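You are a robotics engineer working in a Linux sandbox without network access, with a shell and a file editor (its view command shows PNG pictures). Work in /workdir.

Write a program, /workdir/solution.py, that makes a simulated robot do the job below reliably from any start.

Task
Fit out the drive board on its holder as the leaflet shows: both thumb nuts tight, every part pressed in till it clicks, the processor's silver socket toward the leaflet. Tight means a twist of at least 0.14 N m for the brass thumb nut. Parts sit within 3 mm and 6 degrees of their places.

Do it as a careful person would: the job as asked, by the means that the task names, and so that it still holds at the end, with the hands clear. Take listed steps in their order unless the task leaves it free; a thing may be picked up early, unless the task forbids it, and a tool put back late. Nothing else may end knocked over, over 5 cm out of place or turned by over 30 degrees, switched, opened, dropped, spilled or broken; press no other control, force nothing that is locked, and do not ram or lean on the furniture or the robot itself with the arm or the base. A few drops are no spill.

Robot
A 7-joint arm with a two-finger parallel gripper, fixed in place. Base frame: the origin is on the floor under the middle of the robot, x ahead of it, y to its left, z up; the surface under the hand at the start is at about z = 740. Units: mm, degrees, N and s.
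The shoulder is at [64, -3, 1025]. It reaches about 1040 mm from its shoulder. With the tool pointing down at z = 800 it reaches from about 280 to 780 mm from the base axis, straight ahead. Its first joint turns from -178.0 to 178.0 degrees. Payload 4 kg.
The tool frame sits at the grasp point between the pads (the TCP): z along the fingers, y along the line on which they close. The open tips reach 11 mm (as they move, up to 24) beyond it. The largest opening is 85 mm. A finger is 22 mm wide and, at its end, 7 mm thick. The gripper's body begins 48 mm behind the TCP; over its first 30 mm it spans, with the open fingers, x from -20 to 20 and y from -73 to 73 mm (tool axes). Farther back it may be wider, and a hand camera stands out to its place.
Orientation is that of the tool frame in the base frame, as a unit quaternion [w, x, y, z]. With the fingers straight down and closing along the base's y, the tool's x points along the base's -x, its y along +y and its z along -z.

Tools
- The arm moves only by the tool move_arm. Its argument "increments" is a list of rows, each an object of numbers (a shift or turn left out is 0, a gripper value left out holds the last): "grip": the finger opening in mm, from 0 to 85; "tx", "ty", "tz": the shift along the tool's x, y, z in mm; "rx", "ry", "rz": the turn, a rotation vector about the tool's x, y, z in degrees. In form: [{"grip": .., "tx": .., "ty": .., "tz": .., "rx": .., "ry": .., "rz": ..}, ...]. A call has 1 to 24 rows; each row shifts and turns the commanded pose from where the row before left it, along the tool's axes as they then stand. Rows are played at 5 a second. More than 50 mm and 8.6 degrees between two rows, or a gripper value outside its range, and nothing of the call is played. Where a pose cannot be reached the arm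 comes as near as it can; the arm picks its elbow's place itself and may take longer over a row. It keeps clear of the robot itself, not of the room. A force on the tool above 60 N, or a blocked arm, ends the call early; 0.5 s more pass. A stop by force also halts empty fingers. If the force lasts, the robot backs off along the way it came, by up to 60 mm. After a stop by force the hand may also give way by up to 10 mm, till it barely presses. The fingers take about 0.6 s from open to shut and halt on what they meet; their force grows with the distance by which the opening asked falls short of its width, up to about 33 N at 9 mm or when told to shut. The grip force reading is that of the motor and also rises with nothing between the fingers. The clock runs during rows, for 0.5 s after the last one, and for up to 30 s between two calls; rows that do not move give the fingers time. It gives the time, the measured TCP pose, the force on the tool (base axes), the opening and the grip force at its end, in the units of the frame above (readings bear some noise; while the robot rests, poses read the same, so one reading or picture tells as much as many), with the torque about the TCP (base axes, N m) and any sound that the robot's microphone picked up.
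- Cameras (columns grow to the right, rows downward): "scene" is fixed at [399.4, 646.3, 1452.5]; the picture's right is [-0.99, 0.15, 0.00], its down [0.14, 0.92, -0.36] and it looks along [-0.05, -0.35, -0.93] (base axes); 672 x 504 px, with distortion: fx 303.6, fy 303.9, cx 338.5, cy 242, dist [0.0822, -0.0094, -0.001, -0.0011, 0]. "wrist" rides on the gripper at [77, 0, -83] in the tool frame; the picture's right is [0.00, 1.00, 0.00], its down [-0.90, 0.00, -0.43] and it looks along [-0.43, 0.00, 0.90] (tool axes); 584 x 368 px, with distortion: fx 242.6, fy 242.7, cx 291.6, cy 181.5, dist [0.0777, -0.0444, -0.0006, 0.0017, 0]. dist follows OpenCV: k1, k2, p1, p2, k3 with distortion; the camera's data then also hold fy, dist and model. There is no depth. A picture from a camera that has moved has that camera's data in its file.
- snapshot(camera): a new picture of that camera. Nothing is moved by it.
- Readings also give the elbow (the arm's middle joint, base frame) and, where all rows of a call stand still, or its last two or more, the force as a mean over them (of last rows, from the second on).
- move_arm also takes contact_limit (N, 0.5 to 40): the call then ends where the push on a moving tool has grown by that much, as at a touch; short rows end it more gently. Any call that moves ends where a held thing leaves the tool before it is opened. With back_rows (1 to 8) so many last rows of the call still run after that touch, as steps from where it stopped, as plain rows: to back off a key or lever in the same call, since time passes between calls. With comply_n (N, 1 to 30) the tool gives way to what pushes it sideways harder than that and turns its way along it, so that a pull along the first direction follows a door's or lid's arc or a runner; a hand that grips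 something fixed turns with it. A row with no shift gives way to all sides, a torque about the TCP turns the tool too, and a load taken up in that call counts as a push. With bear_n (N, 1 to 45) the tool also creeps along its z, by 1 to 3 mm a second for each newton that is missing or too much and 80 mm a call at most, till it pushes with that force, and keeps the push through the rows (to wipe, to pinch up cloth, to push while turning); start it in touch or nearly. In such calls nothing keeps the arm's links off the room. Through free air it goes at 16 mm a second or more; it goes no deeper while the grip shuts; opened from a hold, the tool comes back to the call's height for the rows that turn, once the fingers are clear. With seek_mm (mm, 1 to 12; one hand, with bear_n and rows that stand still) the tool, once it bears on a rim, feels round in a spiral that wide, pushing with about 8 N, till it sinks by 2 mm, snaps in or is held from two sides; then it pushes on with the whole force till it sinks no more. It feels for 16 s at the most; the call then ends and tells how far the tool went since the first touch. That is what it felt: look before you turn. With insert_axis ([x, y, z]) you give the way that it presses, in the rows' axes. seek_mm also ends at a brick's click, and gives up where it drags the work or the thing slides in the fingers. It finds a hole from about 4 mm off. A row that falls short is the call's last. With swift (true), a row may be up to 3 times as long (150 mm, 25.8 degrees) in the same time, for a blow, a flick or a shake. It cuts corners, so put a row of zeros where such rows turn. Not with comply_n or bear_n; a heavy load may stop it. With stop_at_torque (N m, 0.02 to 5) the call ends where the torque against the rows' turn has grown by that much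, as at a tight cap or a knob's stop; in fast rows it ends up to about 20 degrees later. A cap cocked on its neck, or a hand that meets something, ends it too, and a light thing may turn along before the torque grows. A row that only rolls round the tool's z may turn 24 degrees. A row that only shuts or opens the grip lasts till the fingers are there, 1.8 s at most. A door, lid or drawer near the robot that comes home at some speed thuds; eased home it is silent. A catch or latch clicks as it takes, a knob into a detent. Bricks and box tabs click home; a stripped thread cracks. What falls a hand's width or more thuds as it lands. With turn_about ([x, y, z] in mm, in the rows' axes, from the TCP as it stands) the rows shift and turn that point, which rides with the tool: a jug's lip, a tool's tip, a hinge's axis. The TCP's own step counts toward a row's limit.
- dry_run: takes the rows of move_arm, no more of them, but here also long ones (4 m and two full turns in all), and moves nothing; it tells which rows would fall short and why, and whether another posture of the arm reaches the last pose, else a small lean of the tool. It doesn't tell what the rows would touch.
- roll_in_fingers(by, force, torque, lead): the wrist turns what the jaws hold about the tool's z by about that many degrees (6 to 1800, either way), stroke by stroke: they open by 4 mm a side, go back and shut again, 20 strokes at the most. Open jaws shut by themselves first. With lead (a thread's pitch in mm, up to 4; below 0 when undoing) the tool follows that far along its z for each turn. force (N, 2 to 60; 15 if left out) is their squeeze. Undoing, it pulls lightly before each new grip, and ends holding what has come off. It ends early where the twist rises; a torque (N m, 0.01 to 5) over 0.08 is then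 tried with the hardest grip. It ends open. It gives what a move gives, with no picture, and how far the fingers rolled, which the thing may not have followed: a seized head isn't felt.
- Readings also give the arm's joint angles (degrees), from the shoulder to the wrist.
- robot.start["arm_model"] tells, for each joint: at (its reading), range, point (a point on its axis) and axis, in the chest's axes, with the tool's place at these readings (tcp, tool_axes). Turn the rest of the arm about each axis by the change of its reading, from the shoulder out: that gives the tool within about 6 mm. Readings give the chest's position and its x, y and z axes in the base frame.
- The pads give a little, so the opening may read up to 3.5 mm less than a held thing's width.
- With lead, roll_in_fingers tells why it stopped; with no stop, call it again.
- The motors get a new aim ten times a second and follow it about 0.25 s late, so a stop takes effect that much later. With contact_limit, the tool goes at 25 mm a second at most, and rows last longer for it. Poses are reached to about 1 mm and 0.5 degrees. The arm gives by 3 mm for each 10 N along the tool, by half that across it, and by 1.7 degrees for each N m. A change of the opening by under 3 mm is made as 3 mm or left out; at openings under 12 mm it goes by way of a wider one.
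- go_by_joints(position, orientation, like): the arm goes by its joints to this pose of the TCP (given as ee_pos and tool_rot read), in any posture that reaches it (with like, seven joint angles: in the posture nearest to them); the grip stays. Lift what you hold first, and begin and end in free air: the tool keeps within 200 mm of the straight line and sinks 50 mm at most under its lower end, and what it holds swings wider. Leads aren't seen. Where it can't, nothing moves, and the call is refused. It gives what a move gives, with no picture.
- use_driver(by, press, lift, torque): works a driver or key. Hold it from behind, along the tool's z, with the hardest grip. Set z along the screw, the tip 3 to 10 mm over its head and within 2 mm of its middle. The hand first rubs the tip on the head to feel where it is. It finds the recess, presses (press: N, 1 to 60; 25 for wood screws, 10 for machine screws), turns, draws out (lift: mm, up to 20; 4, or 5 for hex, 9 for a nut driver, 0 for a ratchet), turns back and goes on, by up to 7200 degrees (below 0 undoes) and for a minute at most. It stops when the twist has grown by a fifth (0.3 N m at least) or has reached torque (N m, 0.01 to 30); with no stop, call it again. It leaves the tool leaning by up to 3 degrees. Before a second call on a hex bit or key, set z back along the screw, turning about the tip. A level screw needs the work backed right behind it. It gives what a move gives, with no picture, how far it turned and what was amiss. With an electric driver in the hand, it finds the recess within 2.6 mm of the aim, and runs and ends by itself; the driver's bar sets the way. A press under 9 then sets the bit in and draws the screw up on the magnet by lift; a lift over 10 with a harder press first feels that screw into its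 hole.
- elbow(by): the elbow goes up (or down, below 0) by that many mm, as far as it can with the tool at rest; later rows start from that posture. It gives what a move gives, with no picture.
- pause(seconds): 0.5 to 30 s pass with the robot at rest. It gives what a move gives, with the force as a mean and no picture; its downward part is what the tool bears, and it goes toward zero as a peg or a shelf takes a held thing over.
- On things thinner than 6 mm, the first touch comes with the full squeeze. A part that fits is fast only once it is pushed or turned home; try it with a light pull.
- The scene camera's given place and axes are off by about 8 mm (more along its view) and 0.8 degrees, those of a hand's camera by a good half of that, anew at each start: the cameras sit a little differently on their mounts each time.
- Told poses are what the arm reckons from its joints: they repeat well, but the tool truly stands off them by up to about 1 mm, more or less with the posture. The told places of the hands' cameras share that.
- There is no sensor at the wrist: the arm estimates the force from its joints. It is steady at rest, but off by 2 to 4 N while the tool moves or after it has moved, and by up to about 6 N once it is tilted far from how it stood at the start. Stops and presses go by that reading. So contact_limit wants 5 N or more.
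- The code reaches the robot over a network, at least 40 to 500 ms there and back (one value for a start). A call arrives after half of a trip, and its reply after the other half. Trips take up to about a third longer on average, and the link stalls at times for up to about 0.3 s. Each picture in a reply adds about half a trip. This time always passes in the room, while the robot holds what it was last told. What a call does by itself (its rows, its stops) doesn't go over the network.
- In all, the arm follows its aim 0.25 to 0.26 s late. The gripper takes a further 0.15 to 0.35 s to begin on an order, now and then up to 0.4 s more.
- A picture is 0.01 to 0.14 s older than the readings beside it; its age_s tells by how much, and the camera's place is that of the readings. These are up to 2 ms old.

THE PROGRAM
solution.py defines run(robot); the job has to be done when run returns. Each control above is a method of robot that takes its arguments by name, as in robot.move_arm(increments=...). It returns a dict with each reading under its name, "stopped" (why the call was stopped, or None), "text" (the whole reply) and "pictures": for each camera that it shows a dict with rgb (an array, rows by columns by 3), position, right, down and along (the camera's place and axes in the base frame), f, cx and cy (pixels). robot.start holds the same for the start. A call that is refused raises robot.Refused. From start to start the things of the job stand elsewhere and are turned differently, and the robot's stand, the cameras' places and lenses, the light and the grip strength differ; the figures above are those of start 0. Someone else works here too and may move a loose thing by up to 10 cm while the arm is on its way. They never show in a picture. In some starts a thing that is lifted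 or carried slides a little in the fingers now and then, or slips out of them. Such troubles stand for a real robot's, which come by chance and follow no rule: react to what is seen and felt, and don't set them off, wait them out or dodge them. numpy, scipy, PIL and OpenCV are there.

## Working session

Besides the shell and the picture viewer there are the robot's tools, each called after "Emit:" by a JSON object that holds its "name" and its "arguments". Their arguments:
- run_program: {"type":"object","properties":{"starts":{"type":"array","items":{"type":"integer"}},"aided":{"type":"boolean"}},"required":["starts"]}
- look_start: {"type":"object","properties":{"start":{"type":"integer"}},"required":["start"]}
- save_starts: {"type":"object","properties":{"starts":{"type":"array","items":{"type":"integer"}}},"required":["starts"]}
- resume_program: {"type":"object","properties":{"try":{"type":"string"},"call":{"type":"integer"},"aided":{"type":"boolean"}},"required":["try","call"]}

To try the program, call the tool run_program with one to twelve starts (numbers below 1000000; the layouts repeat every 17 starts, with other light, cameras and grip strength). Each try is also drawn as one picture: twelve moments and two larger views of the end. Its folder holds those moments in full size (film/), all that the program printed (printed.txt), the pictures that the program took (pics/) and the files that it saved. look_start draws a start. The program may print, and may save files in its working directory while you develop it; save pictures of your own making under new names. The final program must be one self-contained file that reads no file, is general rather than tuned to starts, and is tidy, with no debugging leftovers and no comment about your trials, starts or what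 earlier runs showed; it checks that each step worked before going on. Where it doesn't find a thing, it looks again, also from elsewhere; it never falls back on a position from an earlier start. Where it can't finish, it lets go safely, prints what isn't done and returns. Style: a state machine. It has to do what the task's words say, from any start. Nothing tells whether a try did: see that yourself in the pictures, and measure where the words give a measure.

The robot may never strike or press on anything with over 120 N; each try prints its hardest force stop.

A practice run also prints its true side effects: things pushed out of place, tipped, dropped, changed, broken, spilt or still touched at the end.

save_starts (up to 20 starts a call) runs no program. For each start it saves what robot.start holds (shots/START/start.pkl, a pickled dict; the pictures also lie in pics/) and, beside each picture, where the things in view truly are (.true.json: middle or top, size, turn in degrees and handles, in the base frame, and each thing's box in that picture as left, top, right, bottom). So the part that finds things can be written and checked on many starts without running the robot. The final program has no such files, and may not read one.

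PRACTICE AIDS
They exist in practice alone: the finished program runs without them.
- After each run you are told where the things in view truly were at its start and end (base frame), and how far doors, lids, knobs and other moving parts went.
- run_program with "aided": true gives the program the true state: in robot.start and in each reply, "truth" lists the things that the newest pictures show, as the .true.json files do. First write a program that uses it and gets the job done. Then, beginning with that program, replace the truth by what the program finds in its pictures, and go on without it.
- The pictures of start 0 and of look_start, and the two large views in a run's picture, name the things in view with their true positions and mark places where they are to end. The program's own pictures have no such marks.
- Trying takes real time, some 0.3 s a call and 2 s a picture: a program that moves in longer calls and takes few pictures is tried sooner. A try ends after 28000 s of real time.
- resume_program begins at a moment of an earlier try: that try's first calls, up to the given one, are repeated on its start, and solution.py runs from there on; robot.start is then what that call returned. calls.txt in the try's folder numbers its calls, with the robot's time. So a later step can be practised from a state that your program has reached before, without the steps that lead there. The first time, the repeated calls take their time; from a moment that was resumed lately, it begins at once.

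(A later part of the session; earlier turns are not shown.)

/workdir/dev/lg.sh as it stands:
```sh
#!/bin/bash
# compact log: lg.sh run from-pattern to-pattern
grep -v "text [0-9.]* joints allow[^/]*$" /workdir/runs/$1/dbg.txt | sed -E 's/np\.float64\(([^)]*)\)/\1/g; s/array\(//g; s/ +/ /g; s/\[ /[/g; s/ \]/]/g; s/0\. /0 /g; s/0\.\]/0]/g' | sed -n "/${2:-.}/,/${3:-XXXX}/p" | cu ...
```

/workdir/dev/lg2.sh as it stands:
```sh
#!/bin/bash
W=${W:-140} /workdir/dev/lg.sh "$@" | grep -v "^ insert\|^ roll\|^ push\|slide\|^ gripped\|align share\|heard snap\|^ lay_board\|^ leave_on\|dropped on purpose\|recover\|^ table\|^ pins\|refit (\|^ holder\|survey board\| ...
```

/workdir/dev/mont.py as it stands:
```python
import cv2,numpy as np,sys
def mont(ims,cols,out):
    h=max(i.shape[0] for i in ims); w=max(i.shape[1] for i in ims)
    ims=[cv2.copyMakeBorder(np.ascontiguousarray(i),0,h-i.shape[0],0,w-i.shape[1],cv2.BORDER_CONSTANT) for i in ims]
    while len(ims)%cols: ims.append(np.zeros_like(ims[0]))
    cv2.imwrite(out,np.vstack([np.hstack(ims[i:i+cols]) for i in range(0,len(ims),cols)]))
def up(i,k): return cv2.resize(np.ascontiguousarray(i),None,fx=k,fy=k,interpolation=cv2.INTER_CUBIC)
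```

```bash
cd /workdir/dev; cat src/60*; cat lib.py; cat ed.py
```

```text
# ---------------------------------------------------------------------------
# The table, on a millimetre grid
# ---------------------------------------------------------------------------

TABLE, PART_HEIGHT, BULK_HEIGHT = 740.0, 23, 150
# The leaflet's stand slopes up from this far behind the holder's middle.
LEAFLET_DISTANCE = 228


class Ground:
    """A mosaic of the table, where it is not bare, and how high things stand on it."""

    CORNER, SIZE, LEVEL = np.array([100.0, -500.0]), (1000, 1400), TABLE + 7

    def __init__(self):
        self.colours = np.ones(self.SIZE + (3,), np.float32)
        self.clutter = np.ones(self.SIZE, bool)
        self.sharpness = np.zeros(self.SIZE, np.float32)

    def cells(self, points):
        return np.clip(np.round(points[..., :2] - self.CORNER), 0, np.subtract(self.SIZE, 1)).astype(int)

    def spot(self, row, column):
        return np.array([*(self.CORNER + (row, column)), TABLE])

    def footprint(self, shape, pose):
        """The cells under each solid of a body, as outlines for OpenCV, with the solid's top."""
        for corners in np.split(carry(pose, shape.corners), shape.first[1:]):
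            yield cv2.convexHull(self.cells(corners)[:, ::-1].astype(np.int32)), corners[len(corners) // 2:, 2].mean()

    def wipe(self, shape, pose, margin):
        """Takes a known body out of the clutter."""
        mask = np.zeros(self.SIZE, np.uint8)
        for outline, _ in self.footprint(shape, pose):
            cv2.fillConvexPoly(mask, outline, 1)
        self.clutter &= ~grown(mask > 0, margin)

    def add(self, view, bodies=()):
        """Enters a picture, apart from what the known bodies cover in it."""
        usable = ~grown(view.silhouette(bodies), 2)
        usable[FREE_ROWS:] = False
        rows, columns = [np.arange(2, size, 5) + corner for size, corner in zip(self.SIZE, self.CORNER)]
        grid = np.dstack(np.broadcast_arrays(rows[:, None], columns, self.LEVEL))
        distance = np.linalg.norm(grid - view.camera[:3, 3], axis=2)
        coarse = np.dstack([view.pixels(grid), (view.camera[2, 3] - self.LEVEL) / distance, distance])
        fine = cv2.resize(coarse.astype(np.float32), self.SIZE[::-1], interpolation=cv2.INTER_LINEAR)
        pixels, steepness, sharpness = np.ascontiguousarray(fine[..., :2]), fine[..., 2], fine[..., 2] ** 3 / fine[..., 3]
        seen, busy = [cv2.remap(mask.astype(np.float32), pixels, None, cv2.INTER_LINEAR) > share
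                      for mask, share in ((usable, 0.9), (view.busy, 0.5))]
        seen &= steepness > 0.62
        overhead = steepness > 0.87
        self.clutter[seen] = (busy & (self.clutter | overhead))[seen]
        better = seen & (overhead | (sharpness > self.sharpness))
        self.colours[better] = cv2.remap(view.ratio, pixels, None, cv2.INTER_LINEAR)[better]
        self.sharpness[better] = sharpness[better]

    def bulky(self):
        """The clutter that is too large to be loose parts."""
        solid = cv2.morphologyEx(self.clutter.astype(np.uint8), cv2.MORPH_CLOSE, np.ones((3, 3)))
        solid = cv2.morphologyEx(solid, cv2.MORPH_OPEN, np.ones((5, 5)))
        _, labels, stats, _ = cv2.connectedComponentsWithStats(solid)
        return (stats[:, 4] > 1700)[labels] & (solid > 0)

    def candidates(self, colour, holder, centre, reach):
        """Spots before the leaflet where something small lies; those with that material's colour near the centre first."""
        weight = (0.1 + likeness(self.colours, colour)) * (self.clutter & (self.sharpness > 0))
        score = cv2.GaussianBlur(weight, (0, 0), 6) - 1.5 * cv2.blur(weight, (61, 61))
        along, behind = self.coordinates(holder)
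        zone = (np.hypot(along, behind) < 520) & ((behind < LEAFLET_DISTANCE) | (along < -260))
        zone &= np.hypot(*self.coordinates(np.eye(4))) > 280
        peaks = np.argwhere((score > 0.02) & (score >= cv2.dilate(score, np.ones((29, 29)))) & zone)
        bulky = grown(self.bulky(), 12)

        def promise(cell):
            return score[cell] * (0.1 if bulky[cell] else 1) / (1 + (apart(self.spot(*cell), centre) / reach) ** 6)

        return [self.spot(*cell) for cell in sorted(map(tuple, peaks), key=promise, reverse=True)]

    def middle(self, spot, colour, radius):
        """The middle of the thing that lies at or near a spot, or None where the table is bare."""
        low = np.maximum(self.cells(spot) - 40, 0)
        near = np.s_[low[0]:low[0] + 81, low[1]:low[1] + 81]
        clutter = cv2.morphologyEx(self.clutter[near].astype(np.uint8), cv2.MORPH_CLOSE, np.ones((3, 3)))
        _, labels, stats, _ = cv2.connectedComponentsWithStats(cv2.morphologyEx(clutter, cv2.MORPH_OPEN, np.ones((3, 3))))
        cells, centre = np.argwhere((labels > 0) & (stats[:, 4] > 50)[labels]), self.cells(spot) - low
        distances = np.linalg.norm(cells - centre, axis=1)
        if not (distances < 20).any():
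            return None
        centre = cells[distances.argmin()]
        cells = np.argwhere(labels == labels[tuple(centre)])
        weights = 1 + 0.5 * likeness(self.colours[near], colour)[tuple(cells.T)]
        for _ in range(10):
            centre = np.average(cells, 0, weights * (np.linalg.norm(cells - centre, axis=1) < radius) + 1e-9)
        return self.spot(*(low + centre))

    def hints(self, spot, colour):
        """Whether some of a material's colour shows at a spot."""
        row, column = np.maximum(self.cells(spot) - 10, 0)
        return likeness(self.colours[row:row + 21, column:column + 21], colour).mean() > 0.04

    def heights(self, bodies, holder, slack=0):
        """How high things may stand over each cell. With slack, unknown things are taken to be that much slimmer."""
        solid = cv2.morphologyEx(self.clutter.astype(np.uint8), cv2.MORPH_OPEN, np.ones((3, 3)))
        heights = TABLE + np.where(self.bulky(), BULK_HEIGHT, PART_HEIGHT * solid).astype(np.float32)
        heights = cv2.erode(heights, np.ones((2 * slack + 1,) * 2))
        tops = [entry for shape, pose in bodies for entry in self.footprint(shape, pose)]
        known = np.zeros_like(heights)
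        for outline, top in sorted(tops, key=lambda entry: entry[1]):
            cv2.fillConvexPoly(known, outline, top)
        if holder is not None:
            along, behind = self.coordinates(holder)
            slope = np.clip(2.1 * (behind - LEAFLET_DISTANCE) + 15, 0, 290)
            known = np.maximum(known, TABLE + slope * ((behind > LEAFLET_DISTANCE) & (along > -260)))
        return np.maximum(heights, known).astype(np.float32)

    def coordinates(self, frame):
        """Each cell's x and y in a level frame."""
        rows, columns = np.ogrid[:self.SIZE[0], :self.SIZE[1]]
        x, y = np.float32(rows + self.CORNER[0] - frame[0, 3]), np.float32(columns + self.CORNER[1] - frame[1, 3])
        return [x * np.float32(frame[0, axis]) + y * np.float32(frame[1, axis]) for axis in (0, 1)]

    def plates(self, mask, size):
        """Poses of the rectangles of about that size in a mask of the grid, the best match first."""
        def rounded(mask, operation, width):
            return cv2.morphologyEx(mask, operation, cv2.getStructuringElement(cv2.MORPH_ELLIPSE, (width, width)))
        mask = rounded(rounded(mask[::2, ::2].astype(np.uint8), cv2.MORPH_CLOSE, 3), cv2.MORPH_OPEN, 3)
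        solid = np.zeros_like(mask)
        cv2.drawContours(solid, cv2.findContours(mask, cv2.RETR_EXTERNAL, cv2.CHAIN_APPROX_SIMPLE)[0], -1, 1, -1)
        found = []
        for contour in cv2.findContours(rounded(solid, cv2.MORPH_OPEN, 29), cv2.RETR_EXTERNAL, cv2.CHAIN_APPROX_NONE)[0]:
            corners = 2 * cv2.boxPoints(cv2.minAreaRect(contour))[:, ::-1]
            long, short = sorted([corners[1] - corners[0], corners[2] - corners[1]], key=norm, reverse=True)
            mismatch = np.abs(np.array([norm(long), norm(short)]) / size - 1).max()
            if mismatch < 0.2:
                found.append((mismatch, shift(self.spot(*corners.mean(0))) @ turn(Z, bearing(long))))
        return [pose for _, pose in sorted(found, key=lambda entry: entry[0])]

    def holders(self):
        return self.plates((self.colours.mean(2) < 0.6) & (colourfulness(self.colours) < 0.15), HOLDER_SIZE)

    def boards(self):
        return self.plates(greenness(self.colours) > 0.05, BOARD_SIZE)


def likeness(image, material):
    """From 0 to 1, how well each pixel goes with a material's hue. Glare and shade change little of that."""
    light = image.mean(2)
    if material in ("black", "white"):
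        return np.clip((0.75 - light) / 0.2, 0, 1) * np.clip((0.35 - colourfulness(image)) / 0.2, 0, 1)
    hue = np.float32(MATERIALS[material][0])
    tint, wanted = image - light[..., None], hue - hue.mean()
    strength = np.linalg.norm(tint, axis=2) + 1e-6
    agreement = tint @ wanted / (strength * norm(wanted))
    return np.exp((agreement - 1) / 0.03) * np.clip(strength / (0.5 * norm(wanted)), 0, 1) ** 2


def greenness(image):
    return image[..., 1] - (image[..., 0] + image[..., 2]) / 2


import glob,pickle,os,sys,time,json
for _f in sorted(glob.glob('/workdir/dev/src/*.py')): exec(compile(open(_f).read(),_f,'exec'))
from scipy.optimize import least_squares
from mont import mont,up
np.set_printoptions(suppress=True,precision=2,linewidth=170)
def told_cam(p):
    R=np.array([p['right'],p['down'],p['along']],float).T; u,_,vt=np.linalg.svd(R)
    T=np.eye(4); T[:3,:3]=u@vt; T[:3,3]=p['position']; return T
def told_tool(p):
    q=p['tool_rot']; T=np.eye(4); T[:3,:3]=Rotation.from_quat([*q[1:],q[0]]).as_matrix(); T[:3,3]=p['ee_pos']; return T
NOM=shift(76.8,0,-83.3)@turn(Y,-25.5)@turn(Z,90)
def norm_img(rgb):
    im=rgb.astype(np.float32); s=im[:200:3,::3].reshape(-1,3)
    l=s.mean(1); sat=(s.max(1)-s.min(1))/(l+1)
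    ok=(l>0.6*np.percentile(l,95))&(sat<0.3)
    return im/np.median(s[ok],0)
def show(patch,k=5):
    h,w=patch.image.shape[:2]
    model=patch.image-patch.residual.reshape(h,w,3)
    im=np.hstack([patch.image,model,0.7+patch.residual.reshape(h,w,3)*1.5])
    return up(np.clip(im*170,0,255).astype(np.uint8)[:,:,::-1],k)
MOUNT0=shift(3.29,2.99,-5.88)@NOM@turn([-0.13,-0.18,0.17])
def lens_of(p,d=(-0.29,-0.79,-1.08)):
    l=Lens(p); l.focal=l.focal+d[0]; l.centre=l.centre+d[1:3]; return l
def cam0(p): return told_cam(p)@inverse(NOM)@MOUNT0
def load(f): return pickle.load(open(f,'rb'))
def ortho(im,lens,pose,xr,yr,z,k):
    xs=np.arange(xr[0],xr[1],1/k); ys=np.arange(yr[1],yr[0],-1/k); gx,gy=np.meshgrid(xs,ys)
    u=lens.project(carry(pose,np.dstack([gx,gy,gx*0+z]))).astype(np.float32)
    o=cv2.remap(im,u,None,cv2.INTER_CUBIC); o[u[...,1]>215]=0; return o
def fit_shape(make,q,views,pose0,free=None,iters=12,step=0.25,margin=9,per_view=0.25,out=None,posefn=None,npose=0,gap0=3):
    """make(q)->Shape; views: sights; pose = posefn(q) or pose0. Each view may shift by per_view mm (sigma)."""
    q=np.array(q,float); free=list(range(len(q))) if free is None else free
    PF=posefn or (lambda q:pose0)
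    off=np.zeros((len(views),2)); q0=q.copy()
    def pv(k,q,o): return shift(views[k].eye[:2,:3].T@o)@PF(q)
    for it in range(iters):
        sh=make(q); n=len(free); N=n+2*len(views); A=np.zeros((N,N)); b=np.zeros(N); cost=0; pts=[]
        var=[]
        for i in free:
            d=np.zeros(len(q)); d[i]=step; var.append([(make(q+s*d),q+s*d) for s in (1,-1)])
        for k,v in enumerate(views):
            pt=Patch(v,sh,pv(k,q,off[k]),margin)
            if not pt.usable: continue
            cost+=pt.compare(pv(k,q,off[k]),gap0 if it<iters/2 else 1.5); pts.append(pt)
            def dr(s,pose): return pt.window.painted([(s,v.eye@pose)]+pt.others,pt.order,pt.colours,pt.background).reshape(-1,3)
            S=[(dr(a[0],pv(k,a[1],off[k]))-dr(c[0],pv(k,c[1],off[k])))/(2*step) for a,c in var]
            S+=[(dr(sh,pv(k,q,off[k]+e))-dr(sh,pv(k,q,off[k]-e)))/0.5 for e in np.eye(2)*0.25]
            S=np.stack(S,-1); W=(S/(1+pt.errors[:,None,None])).reshape(-1,n+2)/MISFIT**2
            idx=list(range(n))+[n+2*k,n+2*k+1]
            A[np.ix_(idx,idx)]+=W.T@S.reshape(-1,n+2); b[idx]+=W.T@pt.residual.ravel()
        A[n:,n:]+=np.eye(N-n)/per_view**2; b[n:]-=off.ravel()/per_view**2
        A[:n,:n]+=np.eye(n)*2; b[:n]-=0.3*(q-q0)[free]
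        d=np.linalg.solve(A,b)*1.3; d=np.clip(d,-0.8,0.8); q[free]+=d[:n]; off+=d[n:].reshape(-1,2)
    print('cost',round(cost),'q',q.round(2),'off',np.abs(off).mean().round(2))
    return q,pts
RUNS={s:glob.glob(f'/workdir/runs/02[345]_start{s}')[0] for s in range(17)}
def views_of(s,pre,optics=None):
    P=[load(f) for f in sorted(glob.glob(f'{RUNS[s]}/{pre}[0-9]*.pkl'))]; o=optics or Optics(P[0]); V=[View(p,o) for p in P]
    for v,p in zip(V,P): v.p=p
    return V
def bgr(im,k=170): return np.clip(im*k,0,255).astype(np.uint8)[:,:,::-1]

def optics_of(s):
    o=Optics(load(RUNS[s]+'/s0.pkl')); o.mount,H=load(f'/workdir/dev/cal_{s}.pkl'); return o,H
KINDS={'nut':NUTS,'processor':PROCESSORS,'red':RED_DRIVER,'purple':PURPLE_DRIVER,'white':WHITE_DRIVER,'relay':RELAYS,'buzzer':BUZZERS,'fuse':FUSES,'terminal':TERMINALS,'knob':KNOBS}
def kind_of(name): return next((k for n,k in KINDS.items() if n in name),None)

def logged(run):
    """views of a run with their log entries"""
    d='/workdir/runs/'+run; L=load(d+'/log.pkl'); out=[]
    class LV:
        def __getitem__(s,i):
            e=L[i]; p=dict(e['pic']); p['rgb']=cv2.imread(d+'/v%03d.png'%i)[:,:,::-1].copy()
            o=Optics(p); o.mount=L[-1]['mount']; v=View(p,o); v.e=e; v.p=p; return v
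    return L,LV()
def lab(im,t):
    im=np.ascontiguousarray(im); cv2.putText(im,str(t),(2,12),0,0.42,(0,0,255),1); return im
def grid(ims,n):
    h=max(i.shape[0] for i in ims); w=max(i.shape[1] for i in ims)
    ims=[cv2.copyMakeBorder(i,0,h-i.shape[0],0,w-i.shape[1],0) for i in ims]; ims+=[ims[0]*0]*(-len(ims)%n)
    return np.vstack([np.hstack(ims[i:i+n]) for i in range(0,len(ims),n)])

def kin():
    return Kinematics(load(sorted(glob.glob('/workdir/shots/*/start.pkl'))[0]))
def ground_upto(L,V,n):
    g=Ground(); H=L[n]['holder']
    for i in range(n+1):
        e=L[i]
        if e['name'] in ('look_over_table','examine','leads','plan') or (e['name']=='measure_holder' and i<13):
            b=[(HOLDER,H)]+([(BOARD,e['board'])] if e['board'] is not None else [])
            g.add(V[i],b); g.wipe(HOLDER,H,4)
        if e['board'] is not None: g.wipe(BOARD,e['board'],6)
    return g
import sys
def sub(f,a,b,n=1):
    p='/workdir/dev/src/'+f; s=open(p).read()
    assert s.count(a)>=1,(f,a)
    assert n==0 or s.count(a)==n,(f,a,s.count(a))
    open(p,'w').write(s.replace(a,b))
def between(f,a,b,new):
    p='/workdir/dev/src/'+f; s=open(p).read(); i=s.index(a); j=s.index(b,i) if b else len(s)
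    open(p,'w').write(s[:i]+new+s[j:])
```

```bash
cd /workdir/dev; ./lg2.sh 046_start61 "DROP processor" | cut -c1-135 | grep -v "want.*: (.*, 1\.[0-9]*, 'up" | head -120
```

```text
DROP processor
 v81 stray (0.48, [58.21, 21.76, 8.16]), 'tilt', 158, 'err [-0.15 -1.85 -0.31] yaw 99.0 tilt 150') 11s
 retrieval (21, 19.8, 'lean', 0, 'side', -0.0)
Interrupted: the fingers did not close on the processor
 v84 stray (0.62, [56.86, 21.49, 8.46]), 'tilt', 161, 'err [-0.43 -2.5 -0.02] yaw 99.0 tilt 152') 11s
 retrieval (19, 19.4, 'lean', 0, 'side', 0.0)
Interrupted: the fingers did not close on the processor
 v87 stray (0.63, [56.62, 21.33, 8.66]), 'tilt', 162, 'err [-0.59 -2.27 0.19] yaw 99.0 tilt 153') 12s
 retrieval (19, 19.4, 'lean', 0, 'side', 0.0)
Interrupted: the fingers did not close on the processor
Fitted: processor
 text 948.5 stopped in row 3: the held thing left the tool; the commanded pose is now the measured one
Interrupted: stopped in row 3: the held thing left the tool; the commanded pose is now the measured one
 v90 want red driver at [754.63 173.36]: ('red driver', 0.32, 'up', [-0.97, 0 , -0.22]))
[964] plan red driver: put c12 w20.3 lean -0>-0 from [750.84 177.49] to [739.56 164.61]
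 v93 want red driver at [739.21 159.05]: ('red driver', 0.39, 'up', [-0.97, 0 , -0.22]))
[1000] plan red driver: put c12 w20.3 lean 44>-59 from [738.9 164.44] to [560 300]
 v96 want red driver at [560.55 297.59]: ('red driver', 0.24, 'up', [0., 0., 1.]))
[1032] plan red driver: FIT c1 w10 lean -0>0 from [560.68 297.72] to [656.94 187.38]
DROP red driver
 short 1064.5 [1.69 0.46 -7.62 0.04 0.09 -0.14] [615.05 87.83 810.72] [-14.6, 50.4, -35.1, 85.7, 27.0, 46.7, 32.4] [4.96 44.66 0 86.7 -
 short 1066.0 [1.65 0.69 -7.22 -0.12 0.4 -0.21] [615.25 87.73 810.32] [-14.7, 50.4, -35.1, 86.0, 27.0, 46.1, 32.5] [4.86 44.57 0 87.07 
Interrupted: the arm fell short of a pose
 short 1071.0 [-0.89 3.74 5.03 -0.97 -0.06 0.3] [617.55 85.63 797.82] [-13.6, 51.0, -33.4, 86.6, 27.8, 44.1, 31.3] [5.12 45.67 0 87.54 
 short 1073.0 [-0.85 -0.82 3.42 0.24 -0.31 0.14] [613.55 87.83 799.42] [-13.9, 51.2, -34.0, 86.1, 27.0, 45.5, 32.0] [5.09 45.73 0 86.96
Interrupted: the arm fell short of a pose
Fitted: red driver
 short 1077.8 [-2.84 -0.51 5.33 0.34 -0.92 -0.26] [576.35 239.73 908.52] [16.1, 43.5, -16.9, 69.5, 11.7, 69.3, -32.5] [24.52 42.09 0 70
 v102 want purple driver at [417.18 103.38]: ('purple driver', 0.38, 'up', [-0.97, 0 , -0.22]))
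[1105] plan purple driver: put c17 w20.3 lean 44>-59 from [419.05 98.86] to [480 180]
 text 1122.3 out of reach, approached as far as the arm can: row 21 (row 21: joint 6, 7 at its end (1 is at the shoulder); short by 3.0
Interrupted: a pose is out of reach
 v105 want purple driver at [417.13 103.13]: ('purple driver', 0.37, 'up', [-0.97, 0 , -0.22]))
[1145] plan purple driver: put c17 w20.3 lean 44>-59 from [418.89 98.33] to [480 180]
 text 1163.2 out of reach, approached as far as the arm can: row 21 (row 21: joint 6, 7 at its end (1 is at the shoulder); short by 3.0
Interrupted: a pose is out of reach
 v108 want purple driver at [416.41 102.63]: ('purple driver', 0.37, 'up', [-0.97, 0 , -0.22]))
[1186] plan purple driver: put c17 w20.3 lean 44>-59 from [418.36 97.93] to [480 180]
 text 1204.8 out of reach, approached as far as the arm can: row 21 (row 21: joint 6, 7 at its end (1 is at the shoulder); short by 3.0
Interrupted: a pose is out of reach
 text 1219.7 out of reach, approached as far as the arm can: row 22 (row 22: joint 6, 7 at its end (1 is at the shoulder); short by 3.0
Interrupted: a pose is out of reach
Fitted: purple driver
 v114 want white driver at [621.02 282.93]: ('buzzer', 0.05, 'up', [0., 0., 1.]))
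 v115 want white driver at [658.39 333.18]: ('knob', 0.07, 'up', [0., 0., 1.]))
 text 1253.9 out of reach, approached as far as the arm can: row 10 (row 10: joint 7 at its end (1 is at the shoulder); short by 8.0 mm
Interrupted: a pose is out of reach
 text 1256.1 out of reach, approached as far as the arm can: row 1 (row 1: joint 7 at its end (1 is at the shoulder); short by 10.0 mm 
 v116 stray (1.18, [2.51, 9.6 , 25.8]), 'tilt', 101, 'err [-84.37 -89.17 38.29] yaw 7.0 tilt 103') 12s
 v119 want white driver at [712.41 228.04]: ('white driver', 0.34, 'up', [-0.97, 0 , -0.22]))
[1314] plan white driver: put c10 w20.3 lean -0>-0 from [708.03 227.24] to [739.89 164.63]
 text 1327.6 stopped in row 15: the held thing left the tool; the commanded pose is now the measured one
Interrupted: stopped in row 15: the held thing left the tool; the commanded pose is now the measured one
 v122 stray (1.26, [-1.4 , 6.11, 29.32]), 'tilt', 103, 'err [-100.87 -95.26 37.82] yaw 0.0 tilt 180') 11s
 v129 want white driver at [787.09 257.32]: ('terminal block', 0.11, 'up', [0., -1., 0]))
 v130 want white driver at [568.55 -9.4]: ('terminal block', 0.15, 'up', [0., -1., 0]))
 v131 want white driver at [510.16 125.33]: ('relay', 0.28, 'up', [-1., 0., 0]))
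 v132 want white driver at [588.13 -97.11]: ('fuse', 0.2, 'up', [-1., 0., 0]))
 v133 want white driver at [621.36 -307.25]: ('white driver', 0.8, 'up', [-0.97, 0 , -0.22]))
 v156 want white driver at [620.94 283.17]: ('buzzer', 0.05, 'up', [0., 0., 1.]))
 v157 want white driver at [658.5 333.43]: ('knob', 0.06, 'up', [0., 0., 1.]))
 v159 want white driver at [786.85 256.88]: ('terminal block', 0.1, 'up', [0., -1., 0]))
 v160 want white driver at [416.73 101.82]: ('purple driver', 0.25, 'up', [-0.97, 0 , -0.22]))
 v161 want white driver at [510.05 125.41]: ('relay', 0.27, 'up', [-1., 0., 0]))
 v162 want white driver at [569. -9.49]: ('terminal block', 0.14, 'up', [0., -1., 0]))
 v163 want white driver at [588.07 -97.12]: ('fuse', 0.19, 'up', [-1., 0., 0]))
 v164 want white driver at [621.6 -307.45]: ('white driver', 0.82, 'up', [-0.97, 0 , -0.22]))
 v181 want white driver at [620.87 283.49]: ('buzzer', 0.05, 'up', [0., 0., 1.]))
 v182 want white driver at [658.36 333.32]: ('knob', 0.07, 'up', [0., 0., 1.]))
 v183 want white driver at [510.25 125.85]: ('relay', 0.23, 'up', [-1., 0., 0]))
 v185 want white driver at [416.63 101.4]: ('purple driver', 0.33, 'up', [-0.97, 0 , -0.22]))
 v186 want white driver at [568.79 -9.54]: ('terminal block', 0.14, 'up', [0., -1., 0]))
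 v187 want white driver at [786.93 257.01]: ('terminal block', 0.12, 'up', [0., -1., 0]))
 v188 want white driver at [588.41 -96.98]: ('fuse', 0.2, 'up', [-1., 0., 0]))
 v189 want white driver at [621.7 -307.37]: ('white driver', 0.82, 'up', [-0.97, 0 , -0.22]))
 second [1.03, 1.04] [0 0 1.] err [-102.99 -550.19 0.15] yaw 0.0 tilt 180
[1797] plan white driver: put c30 w25.1 lean -0>-0 from [623.01 -310.19] to [660 -120]
 v192 refit None flaw 1.15
 v193 want white driver at [622.12 -306.64]: ('white driver', 0.79, 'up', [-0.97, 0 , -0.22]))
 second [0.78, 0.86] [-0.97 0 -0.22] err [-104.65 -549.98 -3.62] yaw 0.0 tilt 180
[1831] plan white driver: put c36 w29.3 lean -0>-0 from [625.97 -309.75] to [661.65 -124.32]
 v196 refit None flaw 1.38
 v197 want white driver at [621.81 -307.1]: ('white driver', 0.78, 'up', [-0.97, 0 , -0.22]))
[1861] plan white driver: put c37 w29.3 lean -0>-0 from [626.13 -310.06] to [703.36 -123.18]
 v199 refit None flaw 1.33
 v200 want white driver at [621.76 -307.01]: ('white driver', 0.79, 'up', [-0.97, 0 , -0.22]))
[1891] plan white driver: put c37 w29.3 lean -0>-0 from [626.21 -309.54] to [703.21 -123.33]
 v202 refit None flaw 1.36
 v203 want white driver at [622.06 -306.63]: ('white driver', 0.76, 'up', [-0.97, 0 , -0.22]))
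[1921] plan white driver: put c36 w29.3 lean -0>-0 from [626.3 -309.52] to [683.27 -123.28]
 v205 refit None flaw 1.38
 v206 want white driver at [621.89 -306.64]: ('white driver', 0.78, 'up', [-0.97, 0 , -0.22]))
[1950] plan white driver: put c37 w29.3 lean -0>-0 from [626.27 -309.44] to [703.19 -123.36]
 v208 refit None flaw 1.37
 v209 want white driver at [621.88 -306.75]: ('white driver', 0.79, 'up', [-0.97, 0 , -0.22]))
[1979] plan white driver: put c37 w29.3 lean -0>-0 from [626.19 -309.63] to [703.21 -123.33]
 v211 refit None flaw 1.35
 v212 want white driver at [621.86 -306.97]: ('white driver', 0.79, 'up', [-0.97, 0 , -0.22]))
[2009] plan white driver: put c37 w29.3 lean -0>-0 from [626.2 -309.74] to [703.27 -123.27]
 v214 refit None flaw 1.38
 v215 want white driver at [621.7 -306.83]: ('white driver', 0.79, 'up', [-0.97, 0 , -0.22]))
[2038] plan white driver: put c37 w29.3 lean -0>-0 from [626.16 -310.05] to [703.22 -123.32]
 v217 refit None flaw 1.35
 v218 want white driver at [622.01 -306.7]: ('white driver', 0.79, 'up', [-0.97, 0 , -0.22]))
[2066] plan white driver: put c37 w29.3 lean -0>-0 from [626.27 -309.53] to [703.27 -123.28]
 v220 refit None flaw 1.35
 v221 want white driver at [621.68 -306.64]: ('white driver', 0.78, 'up', [-0.97, 0 , -0.22]))
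[2095] plan white driver: put c36 w29.3 lean -0>-0 from [626.12 -309.66] to [683.34 -123.21]
 v223 refit None flaw 1.39
 v224 want white driver at [622.14 -306.61]: ('white driver', 0.8, 'up', [-0.97, 0 , -0.22]))
Giving up: the white driver won't go in
Fitted: white driver
 v228 want buzzer at [620.84 283.68]: ('buzzer', 0.04, 'up', [0., 0., 1.]))
[2145] plan buzzer: put c7 w16.8 lean 30>30 from [620.95 283.62] to [600 300]
[2174] plan buzzer: FIT c-1 w17 lean -0>-0 from [600 300] to [618.96 173.32]
 text 2194.0 stopped in row 20: the held thing left the tool; the commanded pose is now the measured one
Interrupted: stopped in row 20: the held thing left the tool; the commanded pose is now the measured one
 v234 stray (0.66, [-63.98, 16.42, 16.81]), 'tilt', 4, 'err [-0.65 -1.67 -0.74] yaw 57.0 tilt 0') 5s
 retrieval (3, 17.0, 'lean', 0, 'side', 0.09)
 took 16.7
```

View /workdir/runs/046_start61/film.png

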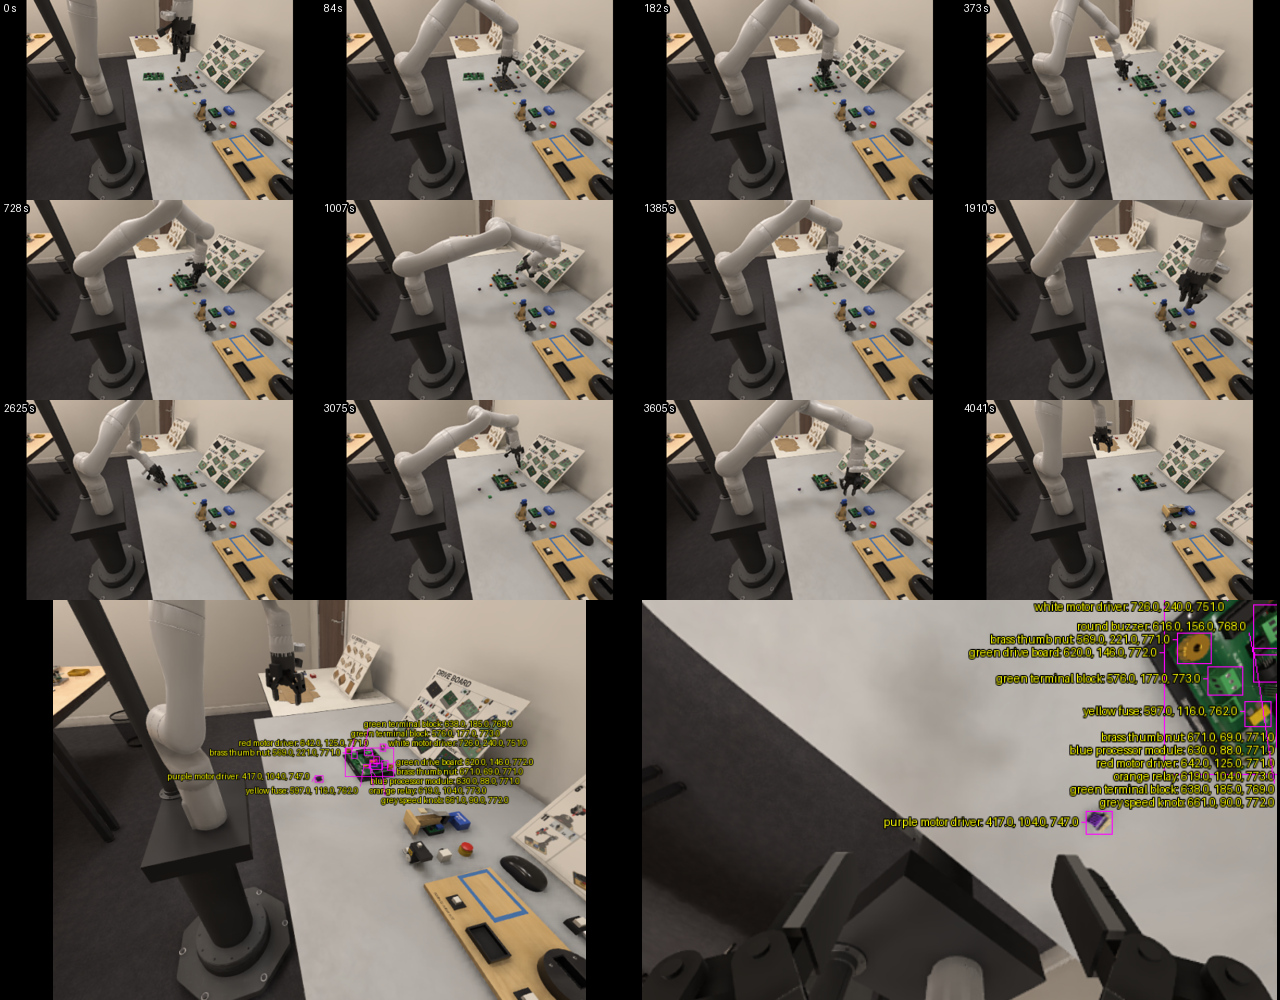

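```bash
cd /workdir/dev; cat fl.py; python3 fl.py 2>&1 | tail -20; grep -h "^   roll" ../runs/039*/dbg.txt | sed -E 's/.*\[(-?[0-9.]+), (-?[0-9.]+)\].*/\1/' | sort -n | awk '{a[NR]=$1} END {print a[1], a[int(NR/2)], a[NR]}'; grep -h "^   short" ../runs/039*/dbg.txt ../runs/046*/dbg.txt | cut -c1-150 | head -20
```

```text
# flaws of true and false matches from logs
from lib import *
import re
rows=[]
for d in sorted(glob.glob('/workdir/runs/03[7-9]_*')+glob.glob('/workdir/runs/04*_*')):
    if not os.path.exists(d+'/log.pkl'): continue
    L=load(d+'/log.pkl')
    for line in open(d+'/dbg.txt'):
        m=re.match(r"\s+v(\d+) want (.*) at \[\s*([-\d.]+)\s+([-\d.]+)\s*\]: \('([^']*)', (?:np.float64\()?([\d.]+)",line)
        if not m: continue
        i,want,x,y,got,f=m.groups(); T=L[int(i)]['truth']
        if not T: continue
        t=min(T,key=lambda t:np.hypot(t['centre'][0]-float(x),t['centre'][1]-float(y)))
        near=np.hypot(t['centre'][0]-float(x),t['centre'][1]-float(y))<14
        k=kind_of(t['name']) if near else None
        rows.append((got,k is not None and k.name==got,float(f),t['name'] if near else '-',d[14:],i))
for k in sorted({r[0] for r in rows}):
    a=sorted(r[2] for r in rows if r[0]==k and r[1]); b=sorted((r[2],r[3][:14]) for r in rows if r[0]==k and not r[1])
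    print(k,len(a),'true med %.2f'%np.median(a),a[-5:],'| false',b[:5])
bad=[r for r in rows if r[1] and r[2]>0.7]
print(bad)
ims=[]
for r in bad:
    L,V=logged(r[4]); v=V[int(r[5])]; t=[t for t in v.e['truth'] if t['name']==r[3]][0]
    u=v.pixels(np.array(t['centre'])).round().astype(int); im=cv2.copyMakeBorder(v.p['rgb'][:,:,::-1],70,70,70,70,0)[u[1]:u[1]+140,u[0]:u[0]+140]
    ims.append(lab(cv2.resize(im,None,fx=2.2,fy=2.2,interpolation=cv2.INTER_CUBIC),f"{r[4][:3]}_{r[4][9:]} v{r[5]} {r[2]} tilt{t['tilt']} z{t['centre'][2]:.0f}"))
cv2.imwrite('/tmp/a.png',grid(ims,5))
buzzer 111 true med 0.05 [0.14, 0.16, 0.21, 0.98, 1.05] | false [(0.27, 'grey speed kno'), (0.34, 'grey speed kno'), (0.35, 'grey speed kno'), (0.35, 'grey speed kno'), (0.74, 'red motor driv')]
fuse 82 true med 0.18 [0.26, 0.26, 0.34, 0.41, 0.47] | false [(1.46, '-')]
knob 85 true med 0.06 [0.12, 0.13, 0.32, 0.42, 0.97] | false [(0.18, 'round buzzer'), (0.18, 'round buzzer'), (0.18, 'round buzzer'), (0.18, 'round buzzer'), (0.2, 'round buzzer')]
processor 78 true med 0.42 [0.68, 0.68, 0.72, 0.76, 1.02] | false [(0.74, '-'), (0.77, '-'), (0.78, '-'), (0.79, '-'), (0.8, '-')]
purple driver 111 true med 0.35 [0.5, 0.52, 0.54, 0.69, 0.87] | false []
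red driver 113 true med 0.33 [0.43, 0.43, 0.43, 0.44, 1.07] | false [(1.0, '-'), (1.08, '-')]
relay 115 true med 0.20 [0.28, 0.29, 0.3, 0.34, 0.37] | false [(0.81, '-'), (0.89, '-'), (0.97, 'red stop butto'), (1.0, '-'), (1.03, '-')]
terminal block 247 true med 0.13 [0.37, 0.68, 0.76, 0.76, 0.77] | false [(0.77, '-'), (0.89, '-'), (0.92, '-'), (0.93, '-'), (0.94, '-')]
thumb nut 123 true med 0.14 [0.52, 0.52, 0.53, 0.54, 1.64] | false [(0.36, 'yellow fuse'), (0.68, 'red motor driv'), (0.89, '-'), (0.91, '-'), (0.91, '-')]
white driver 158 true med 0.50 [1.19, 1.2, 1.34, 1.37, 1.5] | false [(0.65, 'round buzzer'), (0.7, 'round buzzer'), (0.87, '-'), (0.87, '-'), (0.88, '-')]
[('white driver', True, 0.8, 'white motor driver', '037_start2', '72'), ('white driver', True, 0.84, 'white motor driver', '037_start2', '75'), ('white driver', True, 1.09, 'white camera', '037_start2', '82'), ('white driver', True, 0.89, 'white motor driver', '037_start2', '105'), ('white driver', True, 1.04, 'white camera', '037_start2', '111'), ('white driver', True, 0.81, 'white motor driver', '037_start2', '130'), ('white driver', True, 1.08, 'white camera', '037_start2', '136'), ('white driver', True, 0.98, 'white camera', '039_start64', '78'), ('white driver', True, 0.98, 'white camera', '039_start64', '107'), ('buzzer', True, 0.98, 'round buzzer', '042_start54', '91'), ('buzzer', True, 1.05, 'round buzzer', '042_start54', '107'), ('processor', True, 1.02, 'blue processor module', '045_start53', '52'), ('thumb nut', True, 1.64, 'brass thumb nut', '045_start53', '69'), ('white driver', True, 0.92, 'white camera', '046_start52', '202'), ('white driver', True, 0.91, 'white camera', '046_start52', '211'), ('white driver', True, 0.93, 'white camera', '046_start54', '262'), ('white driver', True, 0.94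, 'white camera', '046_start54', '290'), ('white driver', True, 0.92, 'white camera', '046_start54', '320'), ('white driver', True, 0.92, 'white camera', '046_start56', '284'), ('white driver', True, 0.94, 'white camera', '046_start56', '312'), ('white driver', True, 0.92, 'white camera', '046_start56', '336'), ('processor', True, 0.76, 'blue processor module', '046_start57', '116'), ('purple driver', True, 0.87, 'purple motor driver', '046_start57', '119'), ('white driver', True, 1.08, 'white camera', '046_start57', '206'), ('white driver', True, 0.83, 'white camera', '046_start58', '272'), ('knob', True, 0.97, 'grey speed knob', '046_start58', '298'), ('white driver', True, 1.07, 'white camera', '046_start58', '301'), ('white driver', True, 0.96, 'white camera', '046_start58', '326'), ('white driver', True, 1.1, 'white camera', '046_start59', '327'), ('terminal block', True, 0.77, 'green terminal block', '046_start59', '330'), ('white driver', True, 1.5, 'white camera', '046_start59', '352'), ('terminal block', True, 0.76, 'green terminal block', '046_start59', '353'), ('terminal block', True, 0.76, 'green terminal block', '046_start59', '379'), ('white driver', True, 1.1, 'white camera', '046_start59', '380'), ('white driver', True, 0.93, 'white camera', '046_start60', '271'), ('processor', True, 0.72, 'blue processor module', '046_start60', '293'), ('white driver', True, 0.96, 'white camera', '046_start60', '294'), ('red driver', True, 1.07, 'red stop button', '046_start60', '299'), ('white driver', True, 0.93, 'white camera', '046_start60', '318'), ('white driver', True, 1.2, 'white motor driver', '046_start61', '128'), ('white driver', True, 0.8, 'white camera', '046_start61', '133'), ('white driver', True, 1.37, 'white motor driver', '046_start61', '158'), ('white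 driver', True, 0.82, 'white camera', '046_start61', '164'), ('white driver', True, 1.34, 'white motor driver', '046_start61', '184'), ('white driver', True, 0.82, 'white camera', '046_start61', '189'), ('white driver', True, 0.79, 'white camera', '046_start61', '193'), ('white driver', True, 0.78, 'white camera', '046_start61', '197'), ('white driver', True, 0.79, 'white camera', '046_start61', '200'), ('white driver', True, 0.76, 'white camera', '046_start61', '203'), ('white driver', True, 0.78, 'white camera', '046_start61', '206'), ('white driver', True, 0.79, 'white camera', '046_start61', '209'), ('white driver', True, 0.79, 'white camera', '046_start61', '212'), ('white driver', True, 0.79, 'white camera', '046_start61', '215'), ('white driver', True, 0.79, 'white camera', '046_start61', '218'), ('white driver', True, 0.78, 'white camera', '046_start61', '221'), ('white driver', True, 0.8, 'white camera', '046_start61', '224'), ('white driver', True, 1.18, 'white motor driver', '046_start61', '347'), ('white driver', True, 0.93, 'white camera', '046_start61', '350'), ('white driver', True, 1.17, 'white motor driver', '046_start61', '376'), ('white driver', True, 0.93, 'white camera', '046_start61', '377'), ('white driver', True, 1.19, 'white motor driver', '046_start61', '400'), ('white driver', True, 0.91, 'white camera', '046_start61', '402'), ('white driver', True, 0.95, 'white camera', '046_start62', '248'), ('white driver', True, 1.0, 'white camera', '046_start62', '276'), ('white driver', True, 0.93, 'white camera', '046_start62', '277'), ('white driver', True, 0.97, 'white camera', '046_start62', '301')]
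-24.8 24.1 55.9
   short 1742.4 [ 2.08  2.32 -0.55  0.26 -0.02  0.59] [360.2  296.92 965.35] [13.2, 26.6, -45.3, 96.6, 20.3, 65.5, -19.6] [44.5  19.94  0.   97.64 -0.
   short 1064.5 [ 1.69  0.46 -7.62  0.04  0.09 -0.14] [615.05  87.83 810.72] [-14.6, 50.4, -35.1, 85.7, 27.0, 46.7, 32.4] [  4.96  44.66   0.    86.7 
   short 1066.0 [ 1.65  0.69 -7.22 -0.12  0.4  -0.21] [615.25  87.73 810.32] [-14.7, 50.4, -35.1, 86.0, 27.0, 46.1, 32.5] [  4.86  44.57   0.    87.07
   short 1071.0 [-0.89  3.74  5.03 -0.97 -0.06  0.3 ] [617.55  85.63 797.82] [-13.6, 51.0, -33.4, 86.6, 27.8, 44.1, 31.3] [  5.12  45.67   0.    87.54
   short 1073.0 [-0.85 -0.82  3.42  0.24 -0.31  0.14] [613.55  87.83 799.42] [-13.9, 51.2, -34.0, 86.1, 27.0, 45.5, 32.0] [  5.09  45.73   0.    86.96
   short 1077.8 [-2.84 -0.51  5.33  0.34 -0.92 -0.26] [576.35 239.73 908.52] [16.1, 43.5, -16.9, 69.5, 11.7, 69.3, -32.5] [ 24.52  42.09   0.    70.17
   short 3443.4 [-0.48  2.44  2.06  0.34  0.8  -2.29] [610.87 331.97 816.92] [57.3, 80.6, 94.1, 58.9, 95.5, -97.6, -175.5] [ 31.12  56.73   0.    57.5
```

```bash
cd /workdir/runs; ls 046_start61 | grep -v "^v" ; head -c 1200 046_start61/calls.txt; echo; grep -h "^   roll" 039_start51/dbg.txt | head -5; grep -c "joints allow" 046_start61/dbg.txt; grep -h "out of reach" 039*/dbg.txt 046*/dbg.txt | grep -v "^Interr" | cut -c1-200 | wc -l; grep -l "out of reach" 039*/dbg.txt 046*/dbg.txt; grep -n "short 3443" -B6 -A12 046_start61/dbg.txt | cut -c1-200
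```

```text
calls.txt
dbg.txt
film
film.png
log.pkl
pics
printed.txt
solution.py
1 8.8 s go_by_joints
2 14.4 s move_arm
3 15.6 s move_arm
4 15.8 s snapshot
5 19.9 s move_arm
6 20.2 s snapshot
7 24.2 s move_arm
8 24.5 s snapshot
9 28.6 s move_arm
10 28.9 s snapshot
11 32.5 s move_arm
12 32.8 s snapshot
13 36.4 s move_arm
14 36.7 s snapshot
15 40.0 s move_arm
16 40.2 s snapshot
17 45.3 s move_arm
18 45.6 s snapshot
19 49.3 s move_arm
20 49.5 s snapshot
21 55.8 s move_arm
22 57.0 s move_arm
23 57.2 s snapshot
24 61.8 s move_arm
25 62.1 s snapshot
26 66.9 s move_arm
27 67.2 s snapshot
28 71.7 s move_arm
29 72.0 s snapshot
30 74.2 s move_arm
31 74.5 s snapshot
32 79.3 s move_arm
33 79.6 s snapshot
34 84.2 s move_arm
35 84.5 s snapshot
36 89.2 s move_arm
37 89.5 s snapshot
38 93.5 s move_arm
39 93.7 s snapshot
40 97.5 s move_arm
41 97.8 s snapshot
42 103.6 s move_arm
43 108.6 s move_arm
44 108.8 s snapshot
45 112.6 s move_arm
46 112.9 s snapshot
47 121.5 s move_arm
48 121.8 s snapshot
49 126.2 s move_arm
50 126.5 s snapshot
51 128.6 s move_arm
52 130.3 s move_arm
53 131.4 s move_arm
54 132.4 s move_arm
55 133.3 s move_arm
56 134.7 s move_arm
57 136.1 s move_arm
58 141.1 s move_arm
59 142.6 s move_arm
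60 143.6 s move_arm
61 145.0 s move_arm
62 146.6 s move_arm
63 147.
   roll (720.0, False) [ 1.   -0.72 27.33] None [26.6, -103.8] [0.28, 0.04, -0.09]
   roll (720.0, False) [ 1.2  -1.12 27.03] None [26.4, -104.5] [-0.03, -0.14, -0.09]
   roll (720.0, False) [ 1.3  -0.92 26.23] None [26.3, -104.8] [-0.15, -0.04, -0.05]
   roll (22.0, True) [ 0.8  -0.72 26.23] the twist at the wrist rose to the torque asked for [-9.8, 6.3] [-0.1, 0.1, -0.12]
   roll (0.0, True) [ 0.8   0.18 26.93] the twist at the wrist rose to the torque asked for [-20.2, 38.1] [-0.14, -0.07, -0.01]
0
67
039_start54/dbg.txt
046_start57/dbg.txt
046_start58/dbg.txt
046_start59/dbg.txt
046_start61/dbg.txt
452-   v325 stray (0.42, array([-39.39,  17.17,   8.99]), 'tilt', 112, 'err [-1.2  -1.57 -0.47] yaw -87.0 tilt 112') 6s
453-   retrieval None
454-Giving up: the second terminal block lies on the board where the fingers can't get at it
455-Fitted: second terminal block
456-   v331 want knob at [658.51 333.18]: ('knob', np.float64(0.06), 'up', array([0., 0., 1.]))
457-[3439] plan knob: FIT c-2 w18.7 lean -0>0 from [658.31 333.46] to [577.74 100.96]
458:   short 3443.4 [-0.48  2.44  2.06  0.34  0.8  -2.29] [610.87 331.97 816.92] [57.3, 80.6, 94.1, 58.9, 95.5, -97.6, -175.5] [ 31.12  56.73   0.    57.53   0.11  64.87 -28.88]
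459-   text 3444.4 out of reach, approached as far as the arm can: row 1 (row 1: joint 7 at its end (1 is at the shoulder); short by 3.0 mm and 2.0 degrees)
460-Interrupted: a pose is out of reach
461-[3444 v332] recover knob
462-   text 3446.8 out of reach, approached as far as the arm can: row 1 (row 1: joint 7 at its end (1 is at the shoulder); short by 10.0 mm and 1.0 degrees)
463-   v332 stray (1.08, array([ 5.05, -5.09, 18.93]), 'tilt', 98, 'err [ -44.4  -198.04   30.52] yaw 50.0 tilt 0') 4s
464-   v335 want knob at [658.39 333.35]: ('knob', np.float64(0.05), 'up', array([0., 0., 1.]))
465-[3483] plan knob: FIT c-2 w18.7 lean -0>0 from [658.16 333.68] to [577.74 100.96]
466-   v336 refit (array([0.03, 0.07, 0.  , 0.  , 0.  , 0.  ]), 'err [-0.81 -2.24  0.01] yaw 50.0 tilt 0') flaw 0.03
467-   v337 slide 0.2 tilt 1
468-   gripped 18.7 40 [ 0.33 -0.   -0.1   0.   -0.11  0.  ]
469-DROP knob
470-Interrupted: dropped on purpose
```

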